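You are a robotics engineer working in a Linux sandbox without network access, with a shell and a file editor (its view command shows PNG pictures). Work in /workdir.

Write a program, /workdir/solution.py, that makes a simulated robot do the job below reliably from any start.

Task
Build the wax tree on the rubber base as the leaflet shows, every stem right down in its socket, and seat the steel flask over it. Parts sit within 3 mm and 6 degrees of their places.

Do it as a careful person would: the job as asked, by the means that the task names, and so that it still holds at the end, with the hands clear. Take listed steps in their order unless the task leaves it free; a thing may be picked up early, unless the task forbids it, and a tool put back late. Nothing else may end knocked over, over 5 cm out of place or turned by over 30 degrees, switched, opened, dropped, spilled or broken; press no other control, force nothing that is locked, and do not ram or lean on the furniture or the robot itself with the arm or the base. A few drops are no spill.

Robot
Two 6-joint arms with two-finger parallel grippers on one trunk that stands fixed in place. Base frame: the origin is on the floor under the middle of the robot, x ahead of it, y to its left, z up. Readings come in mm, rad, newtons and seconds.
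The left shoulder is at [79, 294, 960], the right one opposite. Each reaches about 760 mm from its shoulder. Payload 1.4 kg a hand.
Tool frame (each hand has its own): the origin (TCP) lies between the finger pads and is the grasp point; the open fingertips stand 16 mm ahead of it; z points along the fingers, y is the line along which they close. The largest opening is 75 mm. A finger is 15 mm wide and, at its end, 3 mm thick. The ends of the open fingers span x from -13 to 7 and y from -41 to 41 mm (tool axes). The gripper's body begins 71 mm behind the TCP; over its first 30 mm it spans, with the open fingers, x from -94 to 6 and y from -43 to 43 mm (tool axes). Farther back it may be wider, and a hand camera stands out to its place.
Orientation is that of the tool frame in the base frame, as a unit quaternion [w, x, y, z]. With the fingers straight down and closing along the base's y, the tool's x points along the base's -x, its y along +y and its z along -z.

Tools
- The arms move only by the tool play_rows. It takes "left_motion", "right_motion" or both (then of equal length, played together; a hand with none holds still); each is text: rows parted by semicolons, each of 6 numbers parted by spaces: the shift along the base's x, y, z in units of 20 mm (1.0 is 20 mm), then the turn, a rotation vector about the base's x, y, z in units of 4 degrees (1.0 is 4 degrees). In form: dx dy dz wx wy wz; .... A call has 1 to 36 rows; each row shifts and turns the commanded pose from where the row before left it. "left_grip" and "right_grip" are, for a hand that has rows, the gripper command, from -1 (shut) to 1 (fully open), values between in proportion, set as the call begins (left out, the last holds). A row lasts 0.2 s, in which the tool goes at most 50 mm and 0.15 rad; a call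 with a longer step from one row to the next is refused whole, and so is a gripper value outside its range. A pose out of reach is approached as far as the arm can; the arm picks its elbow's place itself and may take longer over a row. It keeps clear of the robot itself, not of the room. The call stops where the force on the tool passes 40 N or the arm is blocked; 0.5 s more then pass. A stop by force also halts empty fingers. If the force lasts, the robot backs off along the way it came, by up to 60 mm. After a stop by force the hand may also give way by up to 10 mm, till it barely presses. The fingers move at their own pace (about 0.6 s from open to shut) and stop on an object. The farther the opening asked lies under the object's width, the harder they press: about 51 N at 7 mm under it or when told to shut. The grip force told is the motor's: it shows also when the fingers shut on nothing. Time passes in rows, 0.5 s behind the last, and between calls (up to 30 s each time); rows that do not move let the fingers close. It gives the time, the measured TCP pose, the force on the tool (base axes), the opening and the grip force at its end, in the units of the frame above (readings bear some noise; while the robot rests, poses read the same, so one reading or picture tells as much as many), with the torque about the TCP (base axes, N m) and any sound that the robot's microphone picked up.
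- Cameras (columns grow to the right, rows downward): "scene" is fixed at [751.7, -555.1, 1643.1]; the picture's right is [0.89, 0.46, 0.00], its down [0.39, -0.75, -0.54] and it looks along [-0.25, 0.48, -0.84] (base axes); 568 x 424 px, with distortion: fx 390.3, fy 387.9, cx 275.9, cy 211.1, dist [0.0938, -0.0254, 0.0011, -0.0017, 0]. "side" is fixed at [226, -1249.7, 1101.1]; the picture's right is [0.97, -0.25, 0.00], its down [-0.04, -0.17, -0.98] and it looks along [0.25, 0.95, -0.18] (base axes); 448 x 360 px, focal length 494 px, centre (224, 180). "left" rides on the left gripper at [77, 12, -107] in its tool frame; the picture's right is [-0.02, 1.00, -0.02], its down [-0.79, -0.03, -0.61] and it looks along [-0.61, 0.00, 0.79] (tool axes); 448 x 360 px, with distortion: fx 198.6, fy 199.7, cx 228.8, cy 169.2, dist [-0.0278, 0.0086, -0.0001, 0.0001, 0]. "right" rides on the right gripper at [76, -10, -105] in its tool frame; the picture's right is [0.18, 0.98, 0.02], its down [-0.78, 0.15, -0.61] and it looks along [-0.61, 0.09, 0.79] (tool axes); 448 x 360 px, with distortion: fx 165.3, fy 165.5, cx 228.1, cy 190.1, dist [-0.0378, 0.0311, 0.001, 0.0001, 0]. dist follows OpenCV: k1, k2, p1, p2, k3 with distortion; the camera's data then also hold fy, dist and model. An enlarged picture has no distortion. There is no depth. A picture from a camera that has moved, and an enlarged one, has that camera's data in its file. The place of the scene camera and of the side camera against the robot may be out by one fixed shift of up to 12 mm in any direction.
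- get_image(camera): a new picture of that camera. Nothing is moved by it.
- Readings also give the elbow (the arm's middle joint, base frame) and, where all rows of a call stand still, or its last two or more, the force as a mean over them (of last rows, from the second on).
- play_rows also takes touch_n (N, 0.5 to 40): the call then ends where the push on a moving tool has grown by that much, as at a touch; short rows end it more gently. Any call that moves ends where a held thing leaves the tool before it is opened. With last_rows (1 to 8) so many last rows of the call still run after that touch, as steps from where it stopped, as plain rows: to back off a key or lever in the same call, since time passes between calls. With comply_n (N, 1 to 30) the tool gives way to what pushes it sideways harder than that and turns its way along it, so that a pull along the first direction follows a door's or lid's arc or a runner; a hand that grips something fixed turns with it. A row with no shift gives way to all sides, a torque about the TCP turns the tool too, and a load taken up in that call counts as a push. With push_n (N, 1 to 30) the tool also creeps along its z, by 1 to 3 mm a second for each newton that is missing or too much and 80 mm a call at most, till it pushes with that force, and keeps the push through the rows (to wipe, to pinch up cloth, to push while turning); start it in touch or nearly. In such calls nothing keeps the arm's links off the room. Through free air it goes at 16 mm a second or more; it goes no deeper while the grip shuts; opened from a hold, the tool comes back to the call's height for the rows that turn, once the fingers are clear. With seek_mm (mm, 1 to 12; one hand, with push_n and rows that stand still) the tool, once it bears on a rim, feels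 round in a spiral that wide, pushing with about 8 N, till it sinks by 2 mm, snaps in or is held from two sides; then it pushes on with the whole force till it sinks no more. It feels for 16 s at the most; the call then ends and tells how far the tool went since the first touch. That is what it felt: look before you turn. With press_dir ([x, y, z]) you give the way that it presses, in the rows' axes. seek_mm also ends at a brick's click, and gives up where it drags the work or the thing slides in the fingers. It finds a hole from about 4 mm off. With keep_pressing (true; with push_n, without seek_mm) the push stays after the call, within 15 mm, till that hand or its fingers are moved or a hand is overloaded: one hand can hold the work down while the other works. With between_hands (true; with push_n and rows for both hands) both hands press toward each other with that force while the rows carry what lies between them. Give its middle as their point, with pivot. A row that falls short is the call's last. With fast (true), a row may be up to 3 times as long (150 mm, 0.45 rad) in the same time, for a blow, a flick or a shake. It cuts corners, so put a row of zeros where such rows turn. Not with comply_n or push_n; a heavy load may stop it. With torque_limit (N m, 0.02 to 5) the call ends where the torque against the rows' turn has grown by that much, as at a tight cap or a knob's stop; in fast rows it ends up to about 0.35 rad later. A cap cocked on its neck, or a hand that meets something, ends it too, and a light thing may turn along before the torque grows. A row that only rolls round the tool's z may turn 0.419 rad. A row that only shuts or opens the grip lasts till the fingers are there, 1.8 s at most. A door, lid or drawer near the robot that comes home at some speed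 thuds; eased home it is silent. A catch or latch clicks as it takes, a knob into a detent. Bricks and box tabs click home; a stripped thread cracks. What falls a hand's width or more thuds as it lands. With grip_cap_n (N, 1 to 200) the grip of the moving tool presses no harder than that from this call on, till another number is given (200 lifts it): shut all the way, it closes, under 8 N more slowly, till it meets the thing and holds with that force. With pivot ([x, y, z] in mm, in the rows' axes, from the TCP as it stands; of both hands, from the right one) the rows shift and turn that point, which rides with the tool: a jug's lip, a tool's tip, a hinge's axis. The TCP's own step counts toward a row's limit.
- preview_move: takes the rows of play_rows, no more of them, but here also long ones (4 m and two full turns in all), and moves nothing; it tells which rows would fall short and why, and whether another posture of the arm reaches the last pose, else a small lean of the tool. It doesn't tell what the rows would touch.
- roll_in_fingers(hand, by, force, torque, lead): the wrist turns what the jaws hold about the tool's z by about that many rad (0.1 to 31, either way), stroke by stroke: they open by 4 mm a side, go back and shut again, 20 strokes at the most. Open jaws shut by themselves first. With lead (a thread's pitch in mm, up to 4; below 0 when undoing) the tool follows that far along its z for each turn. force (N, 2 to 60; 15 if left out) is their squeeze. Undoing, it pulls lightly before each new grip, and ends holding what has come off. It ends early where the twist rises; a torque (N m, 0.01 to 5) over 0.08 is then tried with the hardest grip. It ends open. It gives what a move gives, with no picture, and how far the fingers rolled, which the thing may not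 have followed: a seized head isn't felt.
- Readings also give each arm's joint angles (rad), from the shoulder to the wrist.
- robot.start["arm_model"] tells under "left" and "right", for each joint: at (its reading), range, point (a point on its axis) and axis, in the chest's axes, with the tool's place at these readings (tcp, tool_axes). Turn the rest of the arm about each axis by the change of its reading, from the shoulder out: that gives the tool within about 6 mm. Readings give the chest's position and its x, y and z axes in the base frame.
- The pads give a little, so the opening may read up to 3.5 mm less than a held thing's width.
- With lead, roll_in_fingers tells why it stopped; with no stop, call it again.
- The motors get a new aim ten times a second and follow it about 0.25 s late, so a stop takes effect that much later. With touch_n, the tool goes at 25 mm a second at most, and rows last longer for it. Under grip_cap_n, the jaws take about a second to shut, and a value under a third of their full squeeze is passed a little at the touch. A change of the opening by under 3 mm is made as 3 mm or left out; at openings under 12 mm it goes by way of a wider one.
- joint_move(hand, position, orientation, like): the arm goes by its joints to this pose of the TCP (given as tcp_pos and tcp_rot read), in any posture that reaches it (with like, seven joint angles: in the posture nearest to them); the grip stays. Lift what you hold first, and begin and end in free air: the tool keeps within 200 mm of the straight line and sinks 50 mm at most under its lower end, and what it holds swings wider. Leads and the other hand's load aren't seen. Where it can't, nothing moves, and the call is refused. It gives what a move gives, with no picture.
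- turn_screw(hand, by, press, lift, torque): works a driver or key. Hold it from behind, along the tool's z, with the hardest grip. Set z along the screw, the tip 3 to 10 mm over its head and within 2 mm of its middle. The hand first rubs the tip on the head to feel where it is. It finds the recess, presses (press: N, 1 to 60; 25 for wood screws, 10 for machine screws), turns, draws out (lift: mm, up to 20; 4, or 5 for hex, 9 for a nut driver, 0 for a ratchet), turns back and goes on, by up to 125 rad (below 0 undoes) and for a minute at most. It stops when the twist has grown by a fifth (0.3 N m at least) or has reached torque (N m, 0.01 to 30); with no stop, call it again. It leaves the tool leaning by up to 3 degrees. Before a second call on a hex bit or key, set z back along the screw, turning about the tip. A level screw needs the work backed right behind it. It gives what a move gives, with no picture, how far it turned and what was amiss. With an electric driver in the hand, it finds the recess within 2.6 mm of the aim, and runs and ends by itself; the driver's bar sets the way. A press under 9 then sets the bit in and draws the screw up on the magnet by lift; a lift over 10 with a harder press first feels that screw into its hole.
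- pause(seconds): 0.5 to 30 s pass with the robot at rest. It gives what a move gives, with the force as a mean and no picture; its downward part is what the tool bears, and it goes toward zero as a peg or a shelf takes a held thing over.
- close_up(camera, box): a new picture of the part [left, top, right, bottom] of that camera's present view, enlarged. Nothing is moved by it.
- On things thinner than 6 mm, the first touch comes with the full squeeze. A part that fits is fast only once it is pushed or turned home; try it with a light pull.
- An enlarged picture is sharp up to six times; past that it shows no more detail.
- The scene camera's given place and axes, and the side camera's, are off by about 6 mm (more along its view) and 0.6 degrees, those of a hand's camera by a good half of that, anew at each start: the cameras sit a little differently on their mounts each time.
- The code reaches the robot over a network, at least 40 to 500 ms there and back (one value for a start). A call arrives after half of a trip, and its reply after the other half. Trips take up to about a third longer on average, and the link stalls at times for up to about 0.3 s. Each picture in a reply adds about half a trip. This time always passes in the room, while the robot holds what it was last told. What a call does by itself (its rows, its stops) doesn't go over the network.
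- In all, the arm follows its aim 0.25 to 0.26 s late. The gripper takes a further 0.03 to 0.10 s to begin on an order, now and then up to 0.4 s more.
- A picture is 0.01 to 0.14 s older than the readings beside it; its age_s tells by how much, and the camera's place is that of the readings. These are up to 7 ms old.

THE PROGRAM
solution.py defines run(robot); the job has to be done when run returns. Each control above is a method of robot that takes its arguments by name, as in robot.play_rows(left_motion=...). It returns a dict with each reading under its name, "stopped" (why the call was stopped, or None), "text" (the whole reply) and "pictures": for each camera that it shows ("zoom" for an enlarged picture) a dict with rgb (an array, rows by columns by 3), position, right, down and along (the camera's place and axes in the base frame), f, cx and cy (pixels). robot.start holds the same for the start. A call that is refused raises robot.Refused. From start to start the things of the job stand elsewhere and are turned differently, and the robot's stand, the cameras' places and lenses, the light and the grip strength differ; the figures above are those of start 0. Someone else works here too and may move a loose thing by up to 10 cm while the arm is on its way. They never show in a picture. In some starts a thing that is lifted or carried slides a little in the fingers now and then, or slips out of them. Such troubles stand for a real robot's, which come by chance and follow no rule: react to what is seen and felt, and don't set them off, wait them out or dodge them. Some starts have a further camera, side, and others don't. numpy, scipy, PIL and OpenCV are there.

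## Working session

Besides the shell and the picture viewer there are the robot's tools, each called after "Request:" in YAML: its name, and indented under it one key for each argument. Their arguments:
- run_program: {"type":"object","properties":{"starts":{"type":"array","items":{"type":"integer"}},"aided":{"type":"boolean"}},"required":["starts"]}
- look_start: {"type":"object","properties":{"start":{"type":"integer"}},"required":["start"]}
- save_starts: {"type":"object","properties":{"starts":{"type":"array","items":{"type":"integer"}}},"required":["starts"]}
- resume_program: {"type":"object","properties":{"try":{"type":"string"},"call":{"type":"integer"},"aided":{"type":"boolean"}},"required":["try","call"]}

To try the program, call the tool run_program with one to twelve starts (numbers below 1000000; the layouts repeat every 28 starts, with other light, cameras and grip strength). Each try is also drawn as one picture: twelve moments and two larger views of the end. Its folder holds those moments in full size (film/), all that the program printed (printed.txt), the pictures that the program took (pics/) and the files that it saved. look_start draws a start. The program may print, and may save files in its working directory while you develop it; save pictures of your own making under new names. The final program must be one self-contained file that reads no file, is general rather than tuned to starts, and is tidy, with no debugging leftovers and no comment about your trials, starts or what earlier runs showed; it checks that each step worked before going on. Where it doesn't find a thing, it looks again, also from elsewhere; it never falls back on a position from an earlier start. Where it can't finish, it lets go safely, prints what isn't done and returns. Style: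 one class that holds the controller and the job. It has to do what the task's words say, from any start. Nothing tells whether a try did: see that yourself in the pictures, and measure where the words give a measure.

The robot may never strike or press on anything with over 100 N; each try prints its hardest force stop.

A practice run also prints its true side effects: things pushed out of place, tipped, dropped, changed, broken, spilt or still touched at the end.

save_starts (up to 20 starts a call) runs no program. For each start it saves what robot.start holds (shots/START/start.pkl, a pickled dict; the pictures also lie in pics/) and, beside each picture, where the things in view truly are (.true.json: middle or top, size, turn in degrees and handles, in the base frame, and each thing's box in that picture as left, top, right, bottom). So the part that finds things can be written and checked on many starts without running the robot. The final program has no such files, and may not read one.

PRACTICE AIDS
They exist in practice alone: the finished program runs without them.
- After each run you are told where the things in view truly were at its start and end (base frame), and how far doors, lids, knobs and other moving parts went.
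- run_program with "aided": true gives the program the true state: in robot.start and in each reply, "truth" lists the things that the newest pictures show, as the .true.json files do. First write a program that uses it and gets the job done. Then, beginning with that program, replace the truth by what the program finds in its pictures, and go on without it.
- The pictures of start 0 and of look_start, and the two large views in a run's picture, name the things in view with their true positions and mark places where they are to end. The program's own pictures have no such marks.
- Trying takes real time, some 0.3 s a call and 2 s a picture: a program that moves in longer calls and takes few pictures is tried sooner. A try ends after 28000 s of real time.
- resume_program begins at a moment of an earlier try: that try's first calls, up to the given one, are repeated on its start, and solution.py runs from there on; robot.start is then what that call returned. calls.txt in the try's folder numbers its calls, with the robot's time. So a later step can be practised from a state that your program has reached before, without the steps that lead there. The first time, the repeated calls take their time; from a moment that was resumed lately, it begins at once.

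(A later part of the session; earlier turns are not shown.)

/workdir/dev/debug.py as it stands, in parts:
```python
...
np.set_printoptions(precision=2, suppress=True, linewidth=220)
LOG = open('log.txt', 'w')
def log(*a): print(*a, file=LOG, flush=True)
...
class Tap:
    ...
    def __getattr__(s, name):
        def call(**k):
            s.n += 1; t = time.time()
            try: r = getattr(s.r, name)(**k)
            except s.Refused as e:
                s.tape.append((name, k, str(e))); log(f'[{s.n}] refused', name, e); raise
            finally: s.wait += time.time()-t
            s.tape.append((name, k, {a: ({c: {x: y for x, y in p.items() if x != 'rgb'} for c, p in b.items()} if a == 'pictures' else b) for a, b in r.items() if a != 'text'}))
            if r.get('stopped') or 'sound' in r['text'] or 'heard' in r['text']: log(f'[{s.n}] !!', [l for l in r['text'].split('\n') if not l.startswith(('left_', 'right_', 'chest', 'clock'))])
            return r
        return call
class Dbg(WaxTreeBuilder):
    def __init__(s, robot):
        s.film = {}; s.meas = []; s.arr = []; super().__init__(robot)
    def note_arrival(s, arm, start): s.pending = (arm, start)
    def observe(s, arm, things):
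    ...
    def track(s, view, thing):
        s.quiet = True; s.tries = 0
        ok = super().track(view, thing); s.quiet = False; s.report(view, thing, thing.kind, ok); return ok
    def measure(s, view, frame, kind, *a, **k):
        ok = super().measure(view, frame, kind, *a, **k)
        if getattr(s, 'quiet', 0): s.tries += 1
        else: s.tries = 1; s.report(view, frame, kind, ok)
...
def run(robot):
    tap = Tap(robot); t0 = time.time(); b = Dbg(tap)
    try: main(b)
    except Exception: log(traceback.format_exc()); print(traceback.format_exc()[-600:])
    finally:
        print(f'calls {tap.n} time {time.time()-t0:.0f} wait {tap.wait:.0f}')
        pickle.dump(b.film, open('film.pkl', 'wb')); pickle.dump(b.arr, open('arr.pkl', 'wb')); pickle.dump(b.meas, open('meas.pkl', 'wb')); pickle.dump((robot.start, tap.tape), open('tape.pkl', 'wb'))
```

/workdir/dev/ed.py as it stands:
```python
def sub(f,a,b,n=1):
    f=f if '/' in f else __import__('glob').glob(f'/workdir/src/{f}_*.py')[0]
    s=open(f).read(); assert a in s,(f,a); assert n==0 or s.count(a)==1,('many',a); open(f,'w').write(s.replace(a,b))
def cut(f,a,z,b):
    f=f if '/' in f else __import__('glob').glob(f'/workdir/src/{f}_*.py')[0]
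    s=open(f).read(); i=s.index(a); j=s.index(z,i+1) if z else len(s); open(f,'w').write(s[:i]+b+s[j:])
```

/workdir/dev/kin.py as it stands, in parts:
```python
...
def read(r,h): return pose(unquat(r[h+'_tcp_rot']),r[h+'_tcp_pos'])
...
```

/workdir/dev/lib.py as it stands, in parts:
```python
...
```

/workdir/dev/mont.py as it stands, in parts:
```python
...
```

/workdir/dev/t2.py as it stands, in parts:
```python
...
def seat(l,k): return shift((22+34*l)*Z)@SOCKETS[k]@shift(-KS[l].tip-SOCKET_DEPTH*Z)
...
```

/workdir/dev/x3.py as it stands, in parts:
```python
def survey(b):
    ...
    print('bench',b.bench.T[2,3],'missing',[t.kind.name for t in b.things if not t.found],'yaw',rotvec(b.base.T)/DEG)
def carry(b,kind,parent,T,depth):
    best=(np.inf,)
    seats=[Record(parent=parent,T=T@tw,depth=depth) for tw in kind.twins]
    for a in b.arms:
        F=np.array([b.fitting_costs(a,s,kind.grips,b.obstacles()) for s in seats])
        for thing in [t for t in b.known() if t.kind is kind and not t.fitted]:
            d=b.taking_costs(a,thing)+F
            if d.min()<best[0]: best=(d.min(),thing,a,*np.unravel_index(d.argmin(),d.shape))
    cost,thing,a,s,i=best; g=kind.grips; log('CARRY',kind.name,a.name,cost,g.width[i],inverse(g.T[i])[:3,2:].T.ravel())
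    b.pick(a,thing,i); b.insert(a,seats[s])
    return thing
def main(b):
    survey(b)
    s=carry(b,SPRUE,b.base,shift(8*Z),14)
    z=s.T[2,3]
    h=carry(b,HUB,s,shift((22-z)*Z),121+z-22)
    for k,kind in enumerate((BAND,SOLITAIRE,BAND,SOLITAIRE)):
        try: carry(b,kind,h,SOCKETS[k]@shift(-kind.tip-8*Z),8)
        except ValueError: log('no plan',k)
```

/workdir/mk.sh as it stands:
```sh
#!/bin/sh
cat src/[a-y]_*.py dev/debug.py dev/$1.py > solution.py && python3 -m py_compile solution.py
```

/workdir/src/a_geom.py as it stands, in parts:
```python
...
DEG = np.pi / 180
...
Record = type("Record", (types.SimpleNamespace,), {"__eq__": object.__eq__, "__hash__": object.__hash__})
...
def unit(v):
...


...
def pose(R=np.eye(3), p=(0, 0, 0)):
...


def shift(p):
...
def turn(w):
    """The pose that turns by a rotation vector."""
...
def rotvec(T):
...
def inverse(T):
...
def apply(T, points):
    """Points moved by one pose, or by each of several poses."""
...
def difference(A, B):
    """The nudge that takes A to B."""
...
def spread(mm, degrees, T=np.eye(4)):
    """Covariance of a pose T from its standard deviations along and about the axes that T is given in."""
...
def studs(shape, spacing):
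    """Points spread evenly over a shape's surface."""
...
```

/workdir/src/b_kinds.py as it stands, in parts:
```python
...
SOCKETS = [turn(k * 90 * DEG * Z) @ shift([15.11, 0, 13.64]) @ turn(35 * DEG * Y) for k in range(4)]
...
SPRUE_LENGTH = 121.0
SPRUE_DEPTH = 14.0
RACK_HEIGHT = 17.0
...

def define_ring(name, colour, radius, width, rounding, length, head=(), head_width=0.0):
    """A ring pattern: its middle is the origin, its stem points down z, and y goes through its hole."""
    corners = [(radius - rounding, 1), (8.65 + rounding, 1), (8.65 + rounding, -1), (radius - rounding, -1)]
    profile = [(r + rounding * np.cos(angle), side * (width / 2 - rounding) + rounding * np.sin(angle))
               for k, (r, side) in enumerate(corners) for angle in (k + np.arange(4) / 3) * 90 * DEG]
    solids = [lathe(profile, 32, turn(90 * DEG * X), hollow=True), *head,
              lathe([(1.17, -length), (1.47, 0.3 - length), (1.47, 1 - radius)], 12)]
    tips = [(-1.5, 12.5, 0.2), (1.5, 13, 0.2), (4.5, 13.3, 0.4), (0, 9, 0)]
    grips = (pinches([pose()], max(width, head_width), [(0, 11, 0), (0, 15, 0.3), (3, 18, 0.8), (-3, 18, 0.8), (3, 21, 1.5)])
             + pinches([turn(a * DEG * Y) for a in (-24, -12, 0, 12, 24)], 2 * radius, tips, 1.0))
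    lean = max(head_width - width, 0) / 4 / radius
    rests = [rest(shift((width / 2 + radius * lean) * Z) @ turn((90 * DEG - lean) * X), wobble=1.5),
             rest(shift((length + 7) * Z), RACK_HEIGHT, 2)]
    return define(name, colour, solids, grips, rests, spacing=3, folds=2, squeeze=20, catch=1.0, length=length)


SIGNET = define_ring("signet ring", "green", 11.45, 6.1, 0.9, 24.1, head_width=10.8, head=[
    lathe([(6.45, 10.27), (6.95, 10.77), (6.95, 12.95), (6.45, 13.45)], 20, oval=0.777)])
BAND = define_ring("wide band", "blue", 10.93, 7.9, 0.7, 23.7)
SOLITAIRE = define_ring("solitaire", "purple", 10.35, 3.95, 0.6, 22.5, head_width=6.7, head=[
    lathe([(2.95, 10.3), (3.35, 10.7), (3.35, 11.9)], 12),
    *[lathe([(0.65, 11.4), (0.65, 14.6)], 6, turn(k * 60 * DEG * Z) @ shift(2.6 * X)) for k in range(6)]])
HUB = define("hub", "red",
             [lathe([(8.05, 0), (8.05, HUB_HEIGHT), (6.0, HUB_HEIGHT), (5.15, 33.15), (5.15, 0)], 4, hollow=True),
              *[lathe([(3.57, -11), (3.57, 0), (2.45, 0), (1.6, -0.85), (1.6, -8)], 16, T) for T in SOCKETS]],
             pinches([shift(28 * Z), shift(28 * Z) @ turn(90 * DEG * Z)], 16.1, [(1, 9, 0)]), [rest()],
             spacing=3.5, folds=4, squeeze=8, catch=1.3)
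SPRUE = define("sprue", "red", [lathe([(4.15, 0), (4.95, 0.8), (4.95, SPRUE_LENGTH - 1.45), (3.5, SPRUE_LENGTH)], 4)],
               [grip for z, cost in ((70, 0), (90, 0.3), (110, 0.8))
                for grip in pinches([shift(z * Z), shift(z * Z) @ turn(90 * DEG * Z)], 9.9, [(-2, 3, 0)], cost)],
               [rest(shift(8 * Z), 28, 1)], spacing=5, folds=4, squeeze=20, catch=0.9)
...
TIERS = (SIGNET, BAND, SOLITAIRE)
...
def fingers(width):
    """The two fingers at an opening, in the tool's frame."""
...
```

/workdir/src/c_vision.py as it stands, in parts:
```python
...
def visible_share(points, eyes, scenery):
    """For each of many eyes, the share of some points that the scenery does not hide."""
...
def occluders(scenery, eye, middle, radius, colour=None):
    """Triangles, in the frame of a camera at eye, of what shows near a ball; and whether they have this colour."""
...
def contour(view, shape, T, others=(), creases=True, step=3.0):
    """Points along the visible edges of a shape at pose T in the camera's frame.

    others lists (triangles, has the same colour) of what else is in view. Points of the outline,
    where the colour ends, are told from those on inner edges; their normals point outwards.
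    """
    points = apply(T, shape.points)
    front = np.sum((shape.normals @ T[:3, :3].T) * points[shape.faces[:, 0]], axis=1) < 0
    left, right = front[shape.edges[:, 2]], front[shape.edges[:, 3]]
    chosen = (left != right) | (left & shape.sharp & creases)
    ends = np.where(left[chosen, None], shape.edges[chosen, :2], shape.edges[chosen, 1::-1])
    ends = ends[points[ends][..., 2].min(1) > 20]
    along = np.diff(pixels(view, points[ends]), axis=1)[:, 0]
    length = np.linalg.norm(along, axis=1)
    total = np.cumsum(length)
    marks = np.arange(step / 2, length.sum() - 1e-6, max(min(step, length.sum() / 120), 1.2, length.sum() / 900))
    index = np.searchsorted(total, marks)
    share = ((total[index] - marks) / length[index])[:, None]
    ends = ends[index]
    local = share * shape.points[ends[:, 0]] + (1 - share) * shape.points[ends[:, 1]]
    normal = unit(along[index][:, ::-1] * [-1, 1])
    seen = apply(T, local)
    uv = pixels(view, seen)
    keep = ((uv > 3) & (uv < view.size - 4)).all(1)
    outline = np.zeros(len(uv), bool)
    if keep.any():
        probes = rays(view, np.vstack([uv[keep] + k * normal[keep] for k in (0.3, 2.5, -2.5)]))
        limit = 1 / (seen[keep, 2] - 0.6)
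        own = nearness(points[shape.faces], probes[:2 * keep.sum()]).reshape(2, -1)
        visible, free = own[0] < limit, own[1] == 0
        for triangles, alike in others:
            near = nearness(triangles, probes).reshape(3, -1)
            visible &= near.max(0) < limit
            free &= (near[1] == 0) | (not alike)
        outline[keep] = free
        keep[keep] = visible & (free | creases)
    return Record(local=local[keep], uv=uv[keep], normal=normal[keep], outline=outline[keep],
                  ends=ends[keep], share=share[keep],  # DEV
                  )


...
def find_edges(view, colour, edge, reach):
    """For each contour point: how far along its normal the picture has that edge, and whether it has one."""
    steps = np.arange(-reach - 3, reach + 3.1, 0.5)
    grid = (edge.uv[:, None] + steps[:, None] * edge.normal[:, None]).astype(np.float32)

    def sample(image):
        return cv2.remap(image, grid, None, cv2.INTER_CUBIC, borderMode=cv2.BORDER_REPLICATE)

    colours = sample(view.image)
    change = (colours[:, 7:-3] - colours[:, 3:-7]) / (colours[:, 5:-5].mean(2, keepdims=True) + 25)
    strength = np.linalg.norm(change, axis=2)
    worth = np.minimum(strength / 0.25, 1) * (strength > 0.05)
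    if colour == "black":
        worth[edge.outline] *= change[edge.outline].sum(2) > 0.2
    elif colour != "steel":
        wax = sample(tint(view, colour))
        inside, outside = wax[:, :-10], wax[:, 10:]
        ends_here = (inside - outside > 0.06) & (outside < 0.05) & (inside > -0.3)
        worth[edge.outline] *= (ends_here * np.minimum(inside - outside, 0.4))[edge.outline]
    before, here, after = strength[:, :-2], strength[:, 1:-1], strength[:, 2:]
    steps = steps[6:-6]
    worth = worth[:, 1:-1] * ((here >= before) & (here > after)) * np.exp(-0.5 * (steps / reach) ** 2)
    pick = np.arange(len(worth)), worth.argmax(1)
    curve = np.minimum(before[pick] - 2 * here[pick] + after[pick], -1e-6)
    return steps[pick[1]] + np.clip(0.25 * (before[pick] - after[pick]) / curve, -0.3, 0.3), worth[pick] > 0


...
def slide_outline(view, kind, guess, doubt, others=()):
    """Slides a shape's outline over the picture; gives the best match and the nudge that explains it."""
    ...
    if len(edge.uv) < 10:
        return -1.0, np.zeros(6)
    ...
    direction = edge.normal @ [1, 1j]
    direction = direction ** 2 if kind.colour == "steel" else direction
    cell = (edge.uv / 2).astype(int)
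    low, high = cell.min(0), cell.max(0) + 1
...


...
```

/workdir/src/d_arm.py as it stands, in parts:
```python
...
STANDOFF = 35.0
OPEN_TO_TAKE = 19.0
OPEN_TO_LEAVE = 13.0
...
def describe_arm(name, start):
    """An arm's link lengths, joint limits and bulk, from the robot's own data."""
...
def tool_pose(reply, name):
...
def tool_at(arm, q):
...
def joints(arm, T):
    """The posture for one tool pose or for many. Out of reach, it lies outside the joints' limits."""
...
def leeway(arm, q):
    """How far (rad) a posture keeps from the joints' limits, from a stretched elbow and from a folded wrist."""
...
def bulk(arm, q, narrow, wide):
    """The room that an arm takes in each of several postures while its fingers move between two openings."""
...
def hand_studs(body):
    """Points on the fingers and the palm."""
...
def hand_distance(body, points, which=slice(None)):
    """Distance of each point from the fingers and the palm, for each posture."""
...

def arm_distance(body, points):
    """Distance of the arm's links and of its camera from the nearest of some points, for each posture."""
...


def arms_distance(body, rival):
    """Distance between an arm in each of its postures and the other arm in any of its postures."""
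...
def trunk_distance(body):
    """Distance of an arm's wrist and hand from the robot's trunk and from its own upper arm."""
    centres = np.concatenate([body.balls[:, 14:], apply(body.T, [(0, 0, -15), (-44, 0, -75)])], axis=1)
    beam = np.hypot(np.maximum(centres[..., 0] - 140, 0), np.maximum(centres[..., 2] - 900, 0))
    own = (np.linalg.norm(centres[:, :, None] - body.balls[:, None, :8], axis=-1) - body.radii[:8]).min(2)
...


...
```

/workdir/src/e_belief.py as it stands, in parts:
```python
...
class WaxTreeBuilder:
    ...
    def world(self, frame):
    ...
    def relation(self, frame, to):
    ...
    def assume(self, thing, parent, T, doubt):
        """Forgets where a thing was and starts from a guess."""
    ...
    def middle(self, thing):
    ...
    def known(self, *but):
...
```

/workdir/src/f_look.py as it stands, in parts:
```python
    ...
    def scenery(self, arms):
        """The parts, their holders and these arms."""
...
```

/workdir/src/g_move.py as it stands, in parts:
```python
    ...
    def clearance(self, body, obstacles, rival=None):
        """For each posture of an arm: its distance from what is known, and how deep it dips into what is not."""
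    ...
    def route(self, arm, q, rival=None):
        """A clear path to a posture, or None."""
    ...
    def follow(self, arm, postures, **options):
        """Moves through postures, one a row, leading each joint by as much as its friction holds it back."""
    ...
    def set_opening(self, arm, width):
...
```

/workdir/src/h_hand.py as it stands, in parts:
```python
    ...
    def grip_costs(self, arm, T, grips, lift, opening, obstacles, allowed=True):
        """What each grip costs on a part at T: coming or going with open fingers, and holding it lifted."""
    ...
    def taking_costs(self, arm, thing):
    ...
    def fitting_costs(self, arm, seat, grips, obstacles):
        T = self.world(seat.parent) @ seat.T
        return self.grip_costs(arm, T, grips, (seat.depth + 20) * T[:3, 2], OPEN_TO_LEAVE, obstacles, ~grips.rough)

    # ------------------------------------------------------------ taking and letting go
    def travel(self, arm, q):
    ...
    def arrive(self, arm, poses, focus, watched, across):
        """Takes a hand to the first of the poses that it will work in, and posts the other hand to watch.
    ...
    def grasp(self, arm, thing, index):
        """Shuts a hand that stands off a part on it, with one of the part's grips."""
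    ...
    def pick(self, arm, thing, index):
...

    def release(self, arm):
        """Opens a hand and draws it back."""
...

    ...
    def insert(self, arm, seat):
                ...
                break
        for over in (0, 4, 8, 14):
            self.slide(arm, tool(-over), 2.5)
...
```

View /workdir/v/a.png

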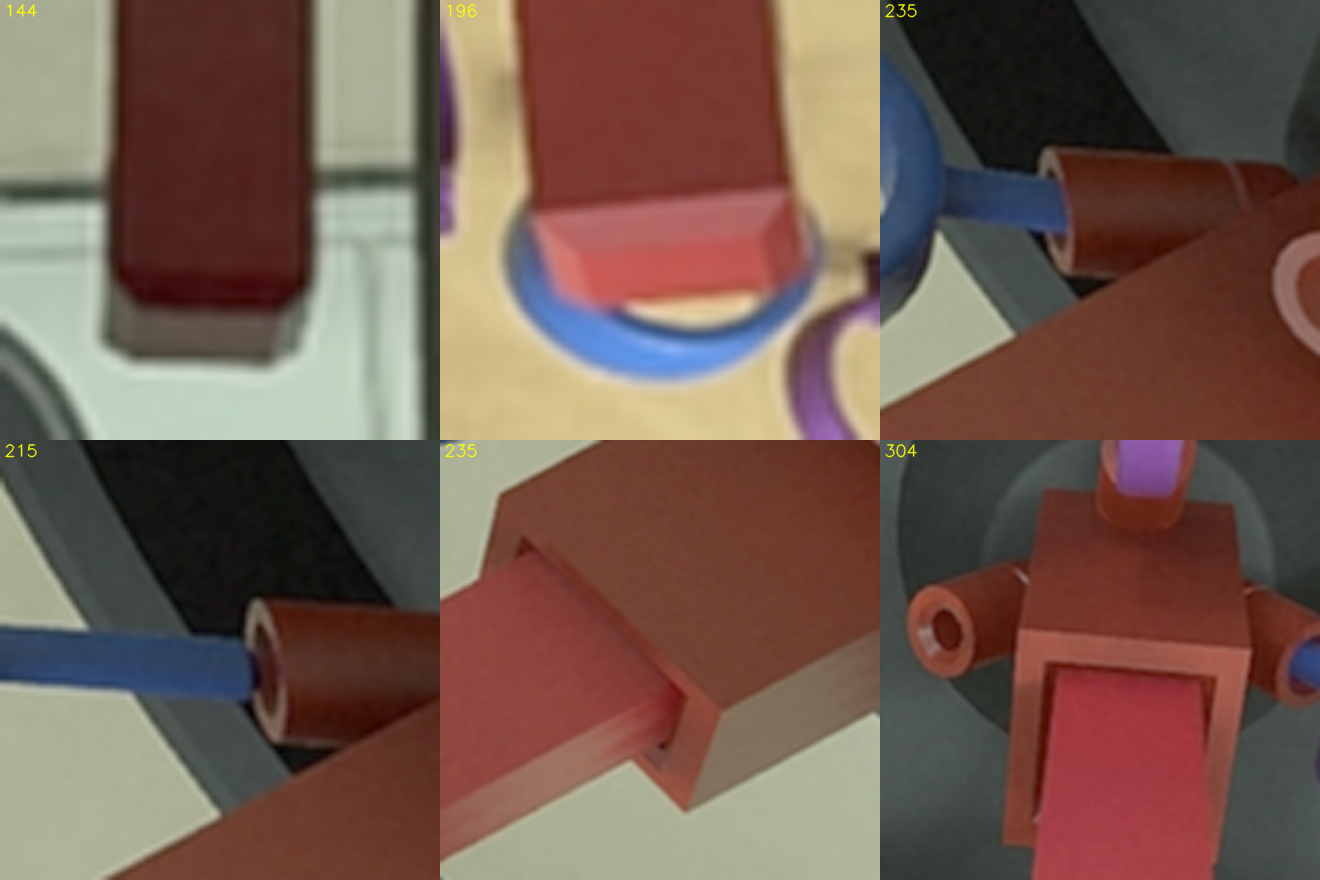

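```bash
cd /workdir
python3 - <<'E'
exec(open('/workdir/dev/ed.py').read())
sub('c','''    front = np.sum((shape.normals @ T[:3, :3].T) * points[shape.faces[:, 0]], axis=1) < 0
    left, right = front[shape.edges[:, 2]], front[shape.edges[:, 3]]
    chosen = (left != right) | (left & shape.sharp & creases)
    ends = np.where(left[chosen, None], shape.edges[chosen, :2], shape.edges[chosen, 1::-1])
    ends = ends[points[ends][..., 2].min(1) > 20]
''','''    facing = -np.sum((shape.normals @ T[:3, :3].T) * unit(points[shape.faces[:, 0]]), axis=1)[shape.edges[:, 2:]]
    left, right = facing.T > 0
    glancing = ((facing > 0) & (facing < 0.4)).any(1) & shape.sharp
    chosen = ((left != right) | (left & shape.sharp & (creases | glancing))) & (points[shape.edges[:, :2], 2].min(1) > 20)
    ends = np.where(left[chosen, None], shape.edges[chosen, :2], shape.edges[chosen, 1::-1])
''')
sub('c','    ends = ends[index]\n','    ends, glancing = ends[index], glancing[chosen][index]\n')
sub('c','visible & (free | creases)','visible & (free | creases | glancing[keep])')
sub('c','outline=outline[keep],\n','outline=outline[keep], glancing=glancing[keep],\n')
sub('c','are told from those on inner edges; their normals point outwards.\n','are told from those on inner edges; their normals point outwards.\n    A face that is seen at a glancing angle mirrors the room, so its colour can\'t be counted on.\n')
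sub('c','''        worth[edge.outline] *= (ends_here * np.minimum(inside - outside, 0.4))[edge.outline]
''','''        may_end = (outside < 0.05) & (np.maximum.accumulate(inside, axis=1) > outside + 0.03)
        worth[edge.outline] *= np.where(edge.glancing[:, None], may_end, ends_here * np.minimum(inside - outside, 0.4))[edge.outline]
''')
sub('c','''    direction = direction ** 2 if kind.colour == "steel" else direction
''','''    direction = direction ** 2 if kind.colour == "steel" else direction * edge.outline / max(edge.outline.mean(), 0.1)
''')
sub('b','SPRUE_DEPTH = 14.0','SPRUE_DEPTH = 16.0')
sub('b','0.9, 24.1,','0.9,'); sub('b','0.7, 23.7)','0.7)'); sub('b','0.6, 22.5,','0.6,')
sub('b','rounding, length, head','rounding, head')
sub('b','    corners = [(radius - rounding, 1)','    length = radius + 13\n    corners = [(radius - rounding, 1)')
sub('d','GRAZE =','''FINE_STUDS = studs(fingers(20), 3)[studs(fingers(20), 3)[:, 2] > -35]
GRAZE =''')
sub('d','''def arm_distance(''','''def hands_distance(arm, tools, widths):
    """Distance between the hand of an arm that lets go and the other hand, taking over at poses in the first one's frame."""
    def hand(T, narrow, opening):
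        return Record(T=T, narrow=np.reshape(narrow, (-1, 1)), wide=np.reshape(narrow + opening, (-1, 1)))

    giver, taker = hand(inverse(tools), arm.width, OPEN_TO_LEAVE), hand(tools, widths, OPEN_TO_TAKE)
    points = [FINE_STUDS + np.sign(FINE_STUDS) * Y * (width / 2 - 10) for width in (arm.width, arm.width + OPEN_TO_LEAVE)]
    room = hand_distance(taker, np.vstack(points + [hand_studs(hand(np.eye(4), arm.width, 0))[0]])).min(1)
    for body, owner in ((taker, arm), (giver, arm.other)):
        carried = owner.ball_links == 6
        room = np.minimum(room, (hand_distance(body, owner.ball_points[carried]) - owner.ball_radii[carried] - 6).min(1))
    return room


def arm_distance(''')
sub('h','    def release(self','''    def meeting(self, giver, fitting):
        """The best pose for a hand to offer what it holds, and the grip with which the other should take it."""
        taker, grips = giver.other, giver.load.kind.grips
        usable = np.flatnonzero(np.isfinite(fitting))
        tools = giver.load.T @ grips.T[usable]
        room = np.min([hands_distance(giver, tools @ shift(-back * Z), grips.width[usable]) for back in (0, 12)], axis=0)
        cost = np.where(room > 1, fitting[usable] + grips.cost[usable] + 16 / np.clip(room, 1, 10), np.inf)
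        offers = np.tile(np.eye(4), (12000, 1, 1))
        offers[:, :3, :3] = Rotation.random(len(offers), self.random).as_matrix()
        offers[:, :3, 3] = self.random.uniform([280, -130, 80], [480, 130, 260], (len(offers), 3)) + self.bench.T[:3, 3]
        giving = joints(giver, np.array([offers, offers @ shift(-STANDOFF * Z)]))
        live = leeway(giver, giving).min(0) > 0.25
        offers, giving, obstacles, best = offers[live], giving[:, live], self.obstacles(), (np.inf, None, None)
        for k in np.argsort(cost)[:min(6, np.isfinite(cost).sum())]:
            taking = joints(taker, np.array([offers @ tools[k], offers @ tools[k] @ shift(-STANDOFF * Z)]))
            spare = np.minimum(leeway(taker, taking), leeway(giver, giving)).min(0)
            effort = 0.3 / np.maximum(spare, 0.01) + (offers[:, 2, 3] - self.bench.T[2, 3]) / 300 + 0.08 * np.abs(giving[0] - giver.goal).sum(1)
            for n in np.argsort(effort)[:min(15, (spare > 0.1).sum())]:
                bodies = bulk(giver, giving[:, n], 0, giver.width), bulk(taker, taking[:, n], 0, 30)
                rooms, dips = np.hstack([self.clearance(body, obstacles) for body in bodies])
                least = min(rooms.min() - 15, arms_distance(*bodies).min())
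                total = cost[k] + effort[n] + 15 / np.clip(least, 1e-3, 30) + dips.max() / 25
                if least > 3 and total < best[0]:
                    best = total, giving[0, n], usable[k]
                    self.note = room[k], least, offers[n, :3, 3]  # DEV
        return best[1:]

    def hand_over(self, giver, offer, index):
        taker, thing = giver.other, giver.load
        grips = thing.kind.grips
        self.set_opening(taker, grips.width[index] + OPEN_TO_TAKE)
        self.arrive(giver, [tool_at(giver, offer)], apply(tool_at(giver, offer), 10 * Z), [], None)
        self.observe(giver, [thing])
        self.travel(taker, joints(taker, self.world(thing) @ grips.T[index] @ shift(-STANDOFF * Z)))
        self.grasp(taker, thing, index)
        self.release(giver)
        if not self.observe(taker, [thing]):
            raise RuntimeError(f"the {thing.kind.name} is not in the hand")
        log("  in hand", difference(thing.kind.grips.T[index], inverse(thing.T)) * [1, 1, 1, 57, 57, 57])  # DEV

    def release(self''')
sub('/workdir/dev/debug.py',"        s.quiet = True; s.tries = 0\n","""        s.quiet = True; s.tries = 0
        if SAVE:
            g, J = s.relation(thing, view.camera); m = s.middle(thing); eye = s.world(view.camera)
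            s.cases.append((view.n, view.camera.name, thing.kind.name, g, J@s.doubt@J.T, eye, m, [(i.shape.points, i.shape.faces, i.T, i.colour, i.middle, i.radius) for i in s.scenery(s.arms) if i.owner is not thing and occluders([i], eye, m, thing.kind.shape.radius+5)]))
""")
sub('/workdir/dev/debug.py',"s.arr = []; super","s.arr = []; s.cases = []; super")
sub('/workdir/dev/debug.py',"LOG = open","SAVE = True\nLOG = open")
sub('/workdir/dev/debug.py',"pickle.dump(b.arr,","pickle.dump(b.cases, open('cases.pkl', 'wb')); pickle.dump(b.arr,")
sub('/workdir/dev/debug.py',"print(traceback.format_exc()[-600:])","print(traceback.format_exc().strip().split('\\n')[-1])")
sub('/workdir/dev/debug.py',"    finally:\n        print(","    finally:\n        if 'truth' in robot.start:\n            for c in ('left', 'right', 'scene'): tap.get_image(camera=c)\n        print(")
sub('/workdir/dev/debug.py',"if r.get('stopped') or","if r.get('stopped') or 'out of reach' in r['text'] or")
cut('/workdir/dev/x3.py','def carry',None,'''def carry(b,kind,parent,T,depth):
    best=(np.inf,); g=kind.grips
    seats=[Record(parent=parent,T=T@tw,depth=depth) for tw in kind.twins]
    F={a:np.array([b.fitting_costs(a,s,kind.grips,b.obstacles()) for s in seats]) for a in b.arms}
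    for a in b.arms:
        for thing in [t for t in b.known() if t.kind is kind and not t.fitted]:
            d=b.taking_costs(a,thing)+(F[a] if kind is not SIGNET else np.where(abs(g.T[:,1,2])>.75,0,np.inf)[None]+F[a.other].min())
            if d.min()<best[0]: best=(d.min(),thing,a,*np.unravel_index(d.argmin(),d.shape))
    cost,thing,a,s,i=best; log('CARRY',kind.name,a.name,cost,g.width[i],inverse(g.T[i])[:3,1:].T.ravel())
    b.pick(a,thing,i)
    if kind is SIGNET:
        offer,i=b.meeting(a,F[a.other].min(0)); log('MEET',offer,b.note,inverse(g.T[i])[:3,1:].T.ravel())
        b.hand_over(a,offer,i); a=a.other; s=F[a][:,i].argmin()
    b.insert(a,seats[s])
    return thing
def main(b):
    survey(b)
    s=carry(b,SPRUE,b.base,shift(6*Z),16); b.assume(s,b.base,shift(6*Z),spread(.2,.5))
    h=carry(b,HUB,s,shift(16*Z),105); b.assume(h,s,shift(16*Z),spread(.2,.5))
    for k,kind in enumerate((SIGNET,SIGNET,BAND,SOLITAIRE)):
        try: carry(b,kind,h,SOCKETS[k]@shift(-kind.tip-8*Z),8)
        except ValueError: log('no plan',k)
''')
sub('h','for over in (0, 4, 8, 14):','for over in (0, 3):')
E
cat > dev/x4.py <<'E'
def rows_of(T0,Ts):
    out=[]
    for T in Ts:
        step, spin = np.round(T[:3, 3] - T0[:3, 3], 1), np.round(rotvec(T @ inverse(T0)), 3)
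        T0 = pose((turn(spin) @ T0)[:3, :3], T0[:3, 3] + step)
        out.append(" ".join(f"{value:.6f}" for value in np.r_[step / 20, spin / (4 * DEG)]))
    return ";".join(out)
def main(b):
    L,R=b.arms; rng=np.random.default_rng(1); data=[]
    b.follow(R,b.route(R,R.home+[-1.2,0,0,0,0,0]))
    n=0
    while n<500:
        q=rng.uniform(L.limits[0],L.limits[1]); q[0]=rng.uniform(-1.5,-.6) if n%2 else rng.uniform(-1.5,1.2)
        lb=bulk(L,q,20,20)
        if leeway(L,q)<0 or lb.T[0,2,3]<745 or lb.T[0,2,3]>1150 or lb.balls[0,:,2].min()<760 or not -.6<q[1:4].sum()<2.4: continue
        qs=np.linspace(L.goal,q,37)[1:]; r=b.robot.preview_move(left_motion=rows_of(L.sent,tool_at(L,qs))); n+=1
        data.append((R.read,qs,r['text']))
    pickle.dump(data,open('guard.pkl','wb'))
E
./mk.sh x4
```

```text
(no output)
```

Request:
run_program:
  starts: [13]

```text
start 13: the program ran to its end; ended at 61 s after 501 calls; force stops 0; side effects: none; picture: runs/020_start13/film.png
truly, at the start (base frame, mm): rubber sprue base middle [335.0, -91.0, 753.0], turned -17.0 degrees; square wax sprue middle [504.0, -250.0, 810.0], turned 169.0 degrees; wax sprue hub middle [319.0, -245.0, 759.0], turned -127.0 degrees; signet ring pattern middle [324.0, 232.0, 745.0], turned -134.0 degrees; signet ring pattern middle [337.0, 38.0, 745.0], turned -139.0 degrees; signet ring pattern middle [492.0, -97.0, 745.0], turned -31.0 degrees; signet ring pattern middle [329.0, 105.0, 745.0], turned -48.0 degrees; wax sprue hub middle [476.0, -176.0, 759.0], turned 88.0 degrees; wide band pattern middle [542.0, 92.0, 766.0], turned 59.0 degrees; wide band pattern middle [485.0, 131.0, 766.0], turned 176.0 degrees; wide band pattern middle [490.0, 87.0, 766.0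], turned -87.0 degrees; wide band pattern middle [546.0, 49.0, 766.0], turned 140.0 degrees; wax sprue hub middle [243.0, -239.0, 759.0], turned -107.0 degrees; solitaire pattern middle [495.0, 43.0, 767.0], turned 145.0 degrees; solitaire pattern middle [537.0, 136.0, 767.0], turned 16.0 degrees; solitaire pattern middle [481.0, 174.0, 767.0], turned 135.0 degrees
truly, at the end (base frame, mm): rubber sprue base middle [335.0, -91.0, 753.0], turned -17.0 degrees; square wax sprue middle [504.0, -250.0, 810.0], turned 169.0 degrees; wax sprue hub middle [319.0, -245.0, 759.0], turned -127.0 degrees; signet ring pattern middle [324.0, 232.0, 745.0], turned -134.0 degrees; signet ring pattern middle [337.0, 38.0, 745.0], turned -139.0 degrees; signet ring pattern middle [492.0, -97.0, 745.0], turned -31.0 degrees; signet ring pattern middle [329.0, 105.0, 745.0], turned -48.0 degrees; wax sprue hub middle [476.0, -176.0, 759.0], turned 88.0 degrees; wide band pattern middle [542.0, 92.0, 766.0], turned 59.0 degrees; wide band pattern middle [485.0, 131.0, 766.0], turned 176.0 degrees; wide band pattern middle [490.0, 87.0, 766.0], turned -87.0 degrees; wide band pattern middle [546.0, 49.0, 766.0], turned 140.0 degrees; wax sprue hub middle [243.0, -239.0, 759.0], turned -107.0 degrees; solitaire pattern middle [495.0, 43.0, 767.0], turned 145.0 degrees; solitaire pattern middle [537.0, 136.0, 767.0], turned 16.0 degrees; solitaire pattern middle [481.0, 174.0, 767.0], turned 135.0 degrees
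calls 501 time 71 wait 68
```

```bash
cd /workdir && export OMP_NUM_THREADS=1 && cat > dev/g3.py <<'E'
exec(open('dev/lib.py').read())
import re,collections
S,tape=pickle.load(open('runs/020_start13/tape.pkl','rb')); data=pickle.load(open('runs/020_start13/guard.pkl','rb'))
L,R=describe_arm('left',S),describe_arm('right',S); why=collections.Counter(); free=[]; out=[]
for q,qs,t in data:
    m=re.search(r'\(row (\d+): ([^;]*)',t); why[m and m[2]]+=1; n=int(m[1])-1 if m else 36
    b=bulk(L,qs,75,75); d=trunk_distance(b); free.append(d[:n].min())
    if m and d[n]>-5: out.append((round(d[n]),m[2][-12:],qs[n].round(2),b.T[n,:3,3].round(),b.balls[n,5].round(),arms_distance(b,bulk(R,q,75,75))[n].round()))
print(why,np.sort(free)[:60:4].round(),L.foot)
for o in sorted(out,key=lambda o:-o[0])[:25]: print(*o)
S,tape=pickle.load(open('runs/019_start13/tape.pkl','rb'))
r=[r for n,k,r in tape if n=='play_rows'][-1]; q=joints(L,tool_pose(r,'left')); b=bulk(L,q,35,35); print(q,trunk_distance(b),b.T[0,:3,3],b.balls[0,[5,6,13,15]],joints(R,tool_pose(r,'right')),arms_distance(b,bulk(R,joints(R,tool_pose(r,'right')),20,20)))
E
python3 dev/g3.py
```

```text
Counter({None: 420, "the arm would meet the robot's body": 71, 'the arm would meet the other arm': 9}) [-163. -122.  -91.  -73.  -66.  -61.  -57.  -49.  -43.  -38.  -37.  -34.  -31.  -28.  -24.] [ 60.  300.  959.9]
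72 he other arm [-1.38 -0.59  0.7  -0.48  0.37 -0.41] [ 238. -403. 1128.] [ 105.   65. 1107.] -33.0
68 he other arm [-1.4  -0.32 -0.05  0.39  0.96 -0.89] [ 296. -373. 1099.] [ 107.   33. 1042.] -29.0
52 he other arm [-1.41 -0.7   1.07 -0.68  0.16  1.38] [ 236. -360. 1103.] [  95.   81. 1130.] -54.0
23 robot's body [-1.22 -0.41  0.57  1.1  -0.22  1.3 ] [ 261. -239.  790.] [ 149.   54. 1066.] 47.0
23 robot's body [-1.03 -1.23  2.    0.6   0.11  0.97] [265.  61. 796.] [ 116.  206. 1208.] 192.0
23 robot's body [-1.22 -0.31  0.87 -0.03 -0.49  1.32] [ 259. -360.  778.] [ 153.   45. 1041.] 41.0
20 robot's body [-1.02 -1.27  1.99  0.92  0.35  1.14] [272. 134. 830.] [ 112.  215. 1212.] 247.0
19 robot's body [-0.82 -0.64  1.4   1.06 -0.91 -1.13] [193. -69. 808.] [ 219.  131. 1117.] 203.0
18 robot's body [-1.13 -0.73  2.04 -0.78  0.84  0.77] [364.  -5. 784.] [ 153.  105. 1137.] 204.0
17 robot's body [-1.28 -0.37  0.68  0.19  0.23 -0.56] [ 276. -365.  829.] [ 137.   45. 1055.] 43.0
17 robot's body [-0.72 -1.1   1.96  1.13  0.03  0.23] [198. 200. 803.] [ 164.  209. 1196.] 338.0
16 he other arm [-1.29 -0.79  1.52 -0.92 -0.9   1.55] [ 128. -307. 1019.] [ 117.  102. 1148.] -50.0
12 robot's body [-1.35 -0.13  0.25  0.38  0.88 -1.18] [ 318. -368.  844.] [123.  25. 993.] 7.0
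12 robot's body [-0.93 -0.57  1.08  1.28 -0.78 -1.22] [ 187. -119.  824.] [ 204.  105. 1103.] 155.0
11 robot's body [ 0.19 -1.58  2.24  1.1   0.23  0.96] [193. 399. 850.] [  77.  303. 1224.] 481.0
10 robot's body [-1.05 -1.1   1.87  1.16  0.37  0.45] [229. 160. 826.] [ 129.  179. 1196.] 238.0
10 he other arm [-1.29 -0.84  1.23 -0.47 -0.33 -1.12] [ 149. -349. 1058.] [ 114.  111. 1156.] -49.0
9 robot's body [-0.61 -1.18  1.86  1.15 -0.57 -0.86] [187.  66. 864.] [ 158.  231. 1204.] 292.0
9 robot's body [-0.85 -0.89  2.09 -0.38 -0.17 -1.47] [290. -69. 756.] [ 183.  160. 1165.] 219.0
9 robot's body [-1.29 -0.64  0.82  1.14  0.16  0.04] [ 225. -170.  829.] [ 124.   77. 1117.] 41.0
8 robot's body [-1.16 -1.31  2.31 -0.69 -0.18 -0.02] [ 207. -112.  888.] [  95.  219. 1215.] 127.0
6 robot's body [-0.83 -2.28  2.24  1.43  0.14  0.77] [174. 254. 935.] [ -43.  413. 1160.] 298.0
5 robot's body [-0.79 -1.21  1.77  1.42 -0.06 -0.16] [185. 150. 870.] [ 140.  220. 1207.] 312.0
4 robot's body [-0.97 -0.88  1.74  0.25 -0.7  -1.42] [ 184. -130.  817.] [ 166.  145. 1164.] 147.0
3 robot's body [-0.8  -1.19  1.78  1.27 -0.18 -0.4 ] [183. 108. 851.] [ 143.  215. 1205.] 299.0
[-1.22 -0.67  0.94  0.65  0.33 -0.49] [22.04] [ 290.5 -237.1  841.8] [[ 137.26   85.76 1122.87]
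 [ 142.29   71.81 1175.83]
 [ 219.66 -142.74 1054.87]
 [ 234.82 -184.78  995.91]] [-0.97 -1.06  1.82  0.84  0.91 -1.57] [86.26]
```

```bash
cd /workdir && export OMP_NUM_THREADS=1 && cat > dev/g4.py <<'E'
exec(open('dev/lib.py').read())
import re,collections
from scipy.optimize import minimize
S,tape=pickle.load(open('runs/020_start13/tape.pkl','rb')); data=pickle.load(open('runs/020_start13/guard.pkl','rb'))
L=describe_arm('left',S); Q=[];y=[]
for q,qs,t in data:
    m=re.search(r'\(row (\d+): ([^;]*)',t); n=int(m[1])-1 if m else 36
    Q+=list(qs[max(0,n-3):n]); y+=[0]*len(qs[max(0,n-3):n])
    if m and 'body' in m[2]: Q.append(qs[n]); y.append(1)
Q=np.array(Q); y=np.array(y)>0; b=bulk(L,Q,75,75)
P={'tcp':apply(b.T,[(0,0,0)])[:,0],'palm':apply(b.T,[(-44,0,-75)])[:,0],'cam':b.balls[:,18],'j5':b.balls[:,15],'j4':b.balls[:,13],'ax60':apply(b.T,[(0,0,-60)])[:,0]}
for i in np.flatnonzero(y):
    if trunk_distance(b)[i]>-25: print(round(trunk_distance(b)[i]),Q[i].round(1),*[f'{k}{v[i].round().astype(int)}'.replace('  ',' ') for k,v in P.items() if k!='ax60'])
im=np.full((700,1500,3),255,np.uint8)
for j,k in enumerate(('tcp','palm','cam')):
    for p,f in zip(P[k],y): cv2.circle(im,(int(p[0]+100+500*j),int(1250-p[2])),2,(0,0,255) if f else (0,160,0),-1) if p[0]<390 else 0
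cv2.imwrite('v/a.png',im)
E
python3 dev/g4.py
```

```text
3 [-0.8 -1.2  1.8  1.3 -0.2 -0.4] tcp[183 108 851] palm[246 87 907] cam[144 144 993] j5[275 80 993] j4[ 290  65 1064]
-14 [-0.9 -1.2  2.   0.2 -0.7 -0.5] tcp[182 -57 841] palm[240 -24 897] cam[144 84 885] j5[266 43 953] j4[ 241  74 1016]
17 [-1.3 -0.4  0.7  0.2  0.2 -0.6] tcp[ 276 -365 829] palm[ 267 -315 900] cam[ 175 -255 806] j5[ 225 -247 943] j4[ 206 -185 978]
6 [-0.8 -2.3  2.2  1.4  0.1  0.8] tcp[174 254 935] palm[ 157 213 1010] cam[ 161 352 1051] j5[ 136 216 1098] j4[ 127 226 1171]
2 [-0.8 -1.1  1.6  1.3 -0.4 -1.1] tcp[179 28 862] palm[251 52 904] cam[ 163  15 1013] j5[297 61 983] j4[ 314  45 1053]
9 [-0.6 -1.2  1.9  1.1 -0.6 -0.9] tcp[187 66 864] palm[259 100 900] cam[ 166  96 1011] j5[303 129 974] j4[ 318 118 1046]
-18 [-1.3 -1.7  2.3  0.9  1.2 -1.8] tcp[242 137 901] palm[186 138 968] cam[104 89 859] j5[ 104 119 1001] j4[ 103 122 1075]
-4 [-0.9 -1.2  1.8  0.7 -0.6 -1. ] tcp[175 -46 864] palm[243 -12 906] cam[131 32 986] j5[276 34 978] j4[ 267  45 1050]
-8 [-1.1 -1.2  1.9  1.3  0.3  0.3] tcp[203 183 868] palm[201 107 911] cam[ 190 203 1019] j5[191 61 989] j4[ 206  34 1056]
10 [-1.1 -1.1  1.9  1.2  0.4  0.4] tcp[229 160 826] palm[220 86 871] cam[219 187 975] j5[206 44 951] j4[ 218  22 1020]
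5 [-0.8 -1.2  1.8  1.4 -0.1 -0.2] tcp[185 150 870] palm[242 110 922] cam[ 160 182 1017] j5[ 271  89 1006] j4[ 291  68 1074]
-19 [-1.  -0.9  1.2  1.4 -0.5 -0.6] tcp[158 -60 879] palm[232 -68 925] cam[ 146  8 1014] j5[ 277 -55 1003] j4[ 284 -65 1076]
23 [-1.2 -0.4  0.6  1.1 -0.2  1.3] tcp[ 261 -239 790] palm[ 233 -234 872] cam[ 357 -159 877] j5[ 242 -202 957] j4[ 235 -180 1027]
-2 [-0.4 -1.9  2.2  1.6  0.5 -1.6] tcp[172 296 915] palm[197 288 998] cam[120 167 976] j5[ 200 239 1075] j4[ 220 230 1145]
-1 [-0.6 -1.3  2.1  1.1  0.2 -1.4] tcp[195 196 812] palm[241 199 886] cam[139 101 917] j5[257 167 970] j4[ 279 153 1039]
-23 [-1.  -1.1  1.7  0.6 -0.6 -0.6] tcp[157 -97 866] palm[220 -77 922] cam[126 31 942] j5[252 -23 989] j4[ 237  2 1056]
-8 [-1.4 -0.1  0.5 -0.7  1.   2. ] tcp[ 340 -294 960] palm[ 256 -308 940] cam[ 260 -165 959] j5[ 173 -275 922] j4[ 160 -207 896]
4 [-1.  -0.9  1.7  0.3 -0.7 -1.4] tcp[ 184 -130 817] palm[248 -78 846] cam[140 -51 939] j5[279 -19 908] j4[260  8 974]
-13 [-1.  -1.7  2.1  1.6  0.3  0.3] tcp[142 272 928] palm[158 196 968] cam[ 138 286 1080] j5[ 163 147 1044] j4[ 184 116 1108]
-9 [-1.  -1.   1.6  0.8 -0.6 -1.1] tcp[170 -87 837] palm[239 -58 880] cam[130 -21 968] j5[275 -19 955] j4[ 269 -10 1028]
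-19 [ 0.  -1.4  2.3  1.2  0.8  0.7] tcp[160 443 896] palm[206 370 902] cam[ 185 405 1041] j5[244 305 954] j4[ 286 306 1015]
17 [-0.7 -1.1  2.   1.1  0.   0.2] tcp[198 200 803] palm[242 145 855] cam[193 243 949] j5[267 118 938] j4[ 289  99 1006]
0 [-1.1 -1.2  1.8  0.8 -0.4  0.7] tcp[201 -20 834] palm[207 -34 920] cam[259 101 905] j5[ 227  -2 1003] j4[ 219  12 1076]
9 [-0.9 -0.9  2.1 -0.4 -0.2 -1.5] tcp[290 -69 756] palm[304 -1 808] cam[167 -36 839] j5[275 54 875] j4[242 92 929]
23 [-1.  -1.2  2.   0.6  0.1  1. ] tcp[265 61 796] palm[233 29 870] cam[291 154 913] j5[215 39 959] j4[ 208  52 1032]
8 [-1.2 -1.3  2.3 -0.7 -0.2 -0. ] tcp[ 207 -112 888] palm[197 -54 952] cam[180 28 834] j5[178 31 980] j4[ 150  95 1002]
20 [-1.  -1.3  2.   0.9  0.4  1.1] tcp[272 134 830] palm[230 82 885] cam[301 170 975] j5[207 59 970] j4[ 210  54 1044]
-6 [-1.3 -1.2  1.8  1.   0.6  0.1] tcp[237 57 850] palm[204  1 907] cam[162 128 961] j5[153 -15 981] j4[ 153 -17 1055]
-4 [-1.4 -0.   0.1  1.3  0.6  1.6] tcp[ 308 -241 761] palm[ 228 -247 796] cam[ 311 -223 912] j5[ 174 -241 868] j4[ 170 -224 940]
-18 [-1.2 -1.4  2.2 -0.1  0.3 -0.7] tcp[216 -83 856] palm[208 -43 933] cam[ 92  6 860] j5[160 11 989] j4[ 142  64 1037]
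-9 [-1.3 -0.6  0.7  1.2 -0.   0.6] tcp[ 212 -199 848] palm[ 193 -217 931] cam[248 -84 941] j5[ 187 -191 1018] j4[ 182 -170 1089]
11 [ 0.2 -1.6  2.2  1.1  0.2  1. ] tcp[193 399 850] palm[239 356 909] cam[165 450 991] j5[259 339 996] j4[ 273 342 1069]
9 [-1.3 -0.6  0.8  1.1  0.2  0. ] tcp[ 225 -170 829] palm[ 219 -197 912] cam[189 -55 923] j5[ 198 -179 999] j4[ 193 -161 1071]
-24 [ 0.  -2.1  2.1  1.6 -0.9  0.4] tcp[162 182 999] palm[ 200 231 1061] cam[ 77 302 1035] j5[ 196 302 1118] j4[ 193 302 1192]
-19 [-1.4 -2.6  2.2  1.6  0.6  0.2] tcp[176 270 991] palm[ 128 239 1058] cam[ 108 383 1068] j5[ 70 255 1126] j4[ 64 282 1195]
12 [-1.3 -0.1  0.3  0.4  0.9 -1.2] tcp[ 318 -368 844] palm[ 273 -315 897] cam[ 170 -367 810] j5[ 193 -282 925] j4[ 178 -219 961]
23 [-1.2 -0.3  0.9 -0.  -0.5  1.3] tcp[ 259 -360 778] palm[ 233 -296 831] cam[ 369 -257 799] j5[ 249 -216 871] j4[ 227 -156 908]
-15 [-0.6 -1.2  1.9  1.3 -0.5  0. ] tcp[161 136 856] palm[237 131 897] cam[162 221 982] j5[289 151 969] j4[ 315 135 1037]
-1 [-1.  -0.9  1.4  1.  -0.7 -0.4] tcp[176 -77 845] palm[249 -74 893] cam[170 34 949] j5[296 -38 962] j4[ 295 -36 1036]
-13 [-0.9 -1.   1.5  1.5 -0.7  1.4] tcp[162 48 848] palm[201 15 918] cam[288 125 884] j5[267 18 981] j4[ 288 -11 1045]
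-1 [ 0.2 -1.1  2.2  1.1 -0.6  1. ] tcp[189 261 798] palm[249 284 858] cam[157 396 861] j5[277 343 922] j4[315 350 985]
18 [-1.1 -0.7  2.  -0.8  0.8  0.8] tcp[364 -5 784] palm[292 -31 825] cam[266 110 801] j5[208 -12 856] j4[181 46 893]
19 [-0.8 -0.6  1.4  1.1 -0.9 -1.1] tcp[193 -69 808] palm[269 -28 818] cam[216 -27 952] j5[331 11 872] j4[344 -3 944]
12 [-0.9 -0.6  1.1  1.3 -0.8 -1.2] tcp[ 187 -119 824] palm[265 -86 844] cam[200 -95 973] j5[325 -59 908] j4[335 -72 980]
-8 [-1.1 -0.3  0.4  1.1 -0.9 -1. ] tcp[ 168 -261 852] palm[ 249 -239 875] cam[ 169 -151 957] j5[ 305 -192 929] j4[ 295 -171 999]
-7 [-1.3 -2.5  2.2  1.5  0.4  0.6] tcp[168 231 965] palm[ 123 204 1034] cam[ 155 341 1070] j5[ 83 222 1114] j4[ 76 246 1184]
```

```bash
cd /workdir && python3 - <<'E'
exec(open('/workdir/dev/ed.py').read())
sub('d','centres[..., 0] - 140, 0), np.maximum(centres[..., 2] - 900','centres[..., 0] - 165, 0), np.maximum(centres[..., 2] - 950')
sub('h','''        return self.grip_costs(arm, T, grips, (seat.depth + 20) * T[:3, 2], OPEN_TO_LEAVE, obstacles, ~grips.rough)
''','''        cost = self.grip_costs(arm, T, grips, (seat.depth + 20) * T[:3, 2], OPEN_TO_LEAVE, obstacles, ~grips.rough)
        tree = [item for item in self.scenery([]) if item.owner and item.owner.fitted and item.owner is not seat.thing]
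        if seat.kind in TIERS and np.isfinite(cost).any():
            marks = apply(T, seat.kind.tip + (seat.depth + 3) * Z + np.array([-4 * Y, 4 * Y, 8 * Z - 4 * Y, 8 * Z + 4 * Y]))
            cost += 3 * (1 - visible_share(marks, (T @ grips.T @ arm.mount)[:, :3, 3], tree))
        return cost
''')
sub('/workdir/dev/x3.py','depth=depth)','depth=depth,kind=kind,thing=None)')
E
./mk.sh x3
```

```text
(no output)
```

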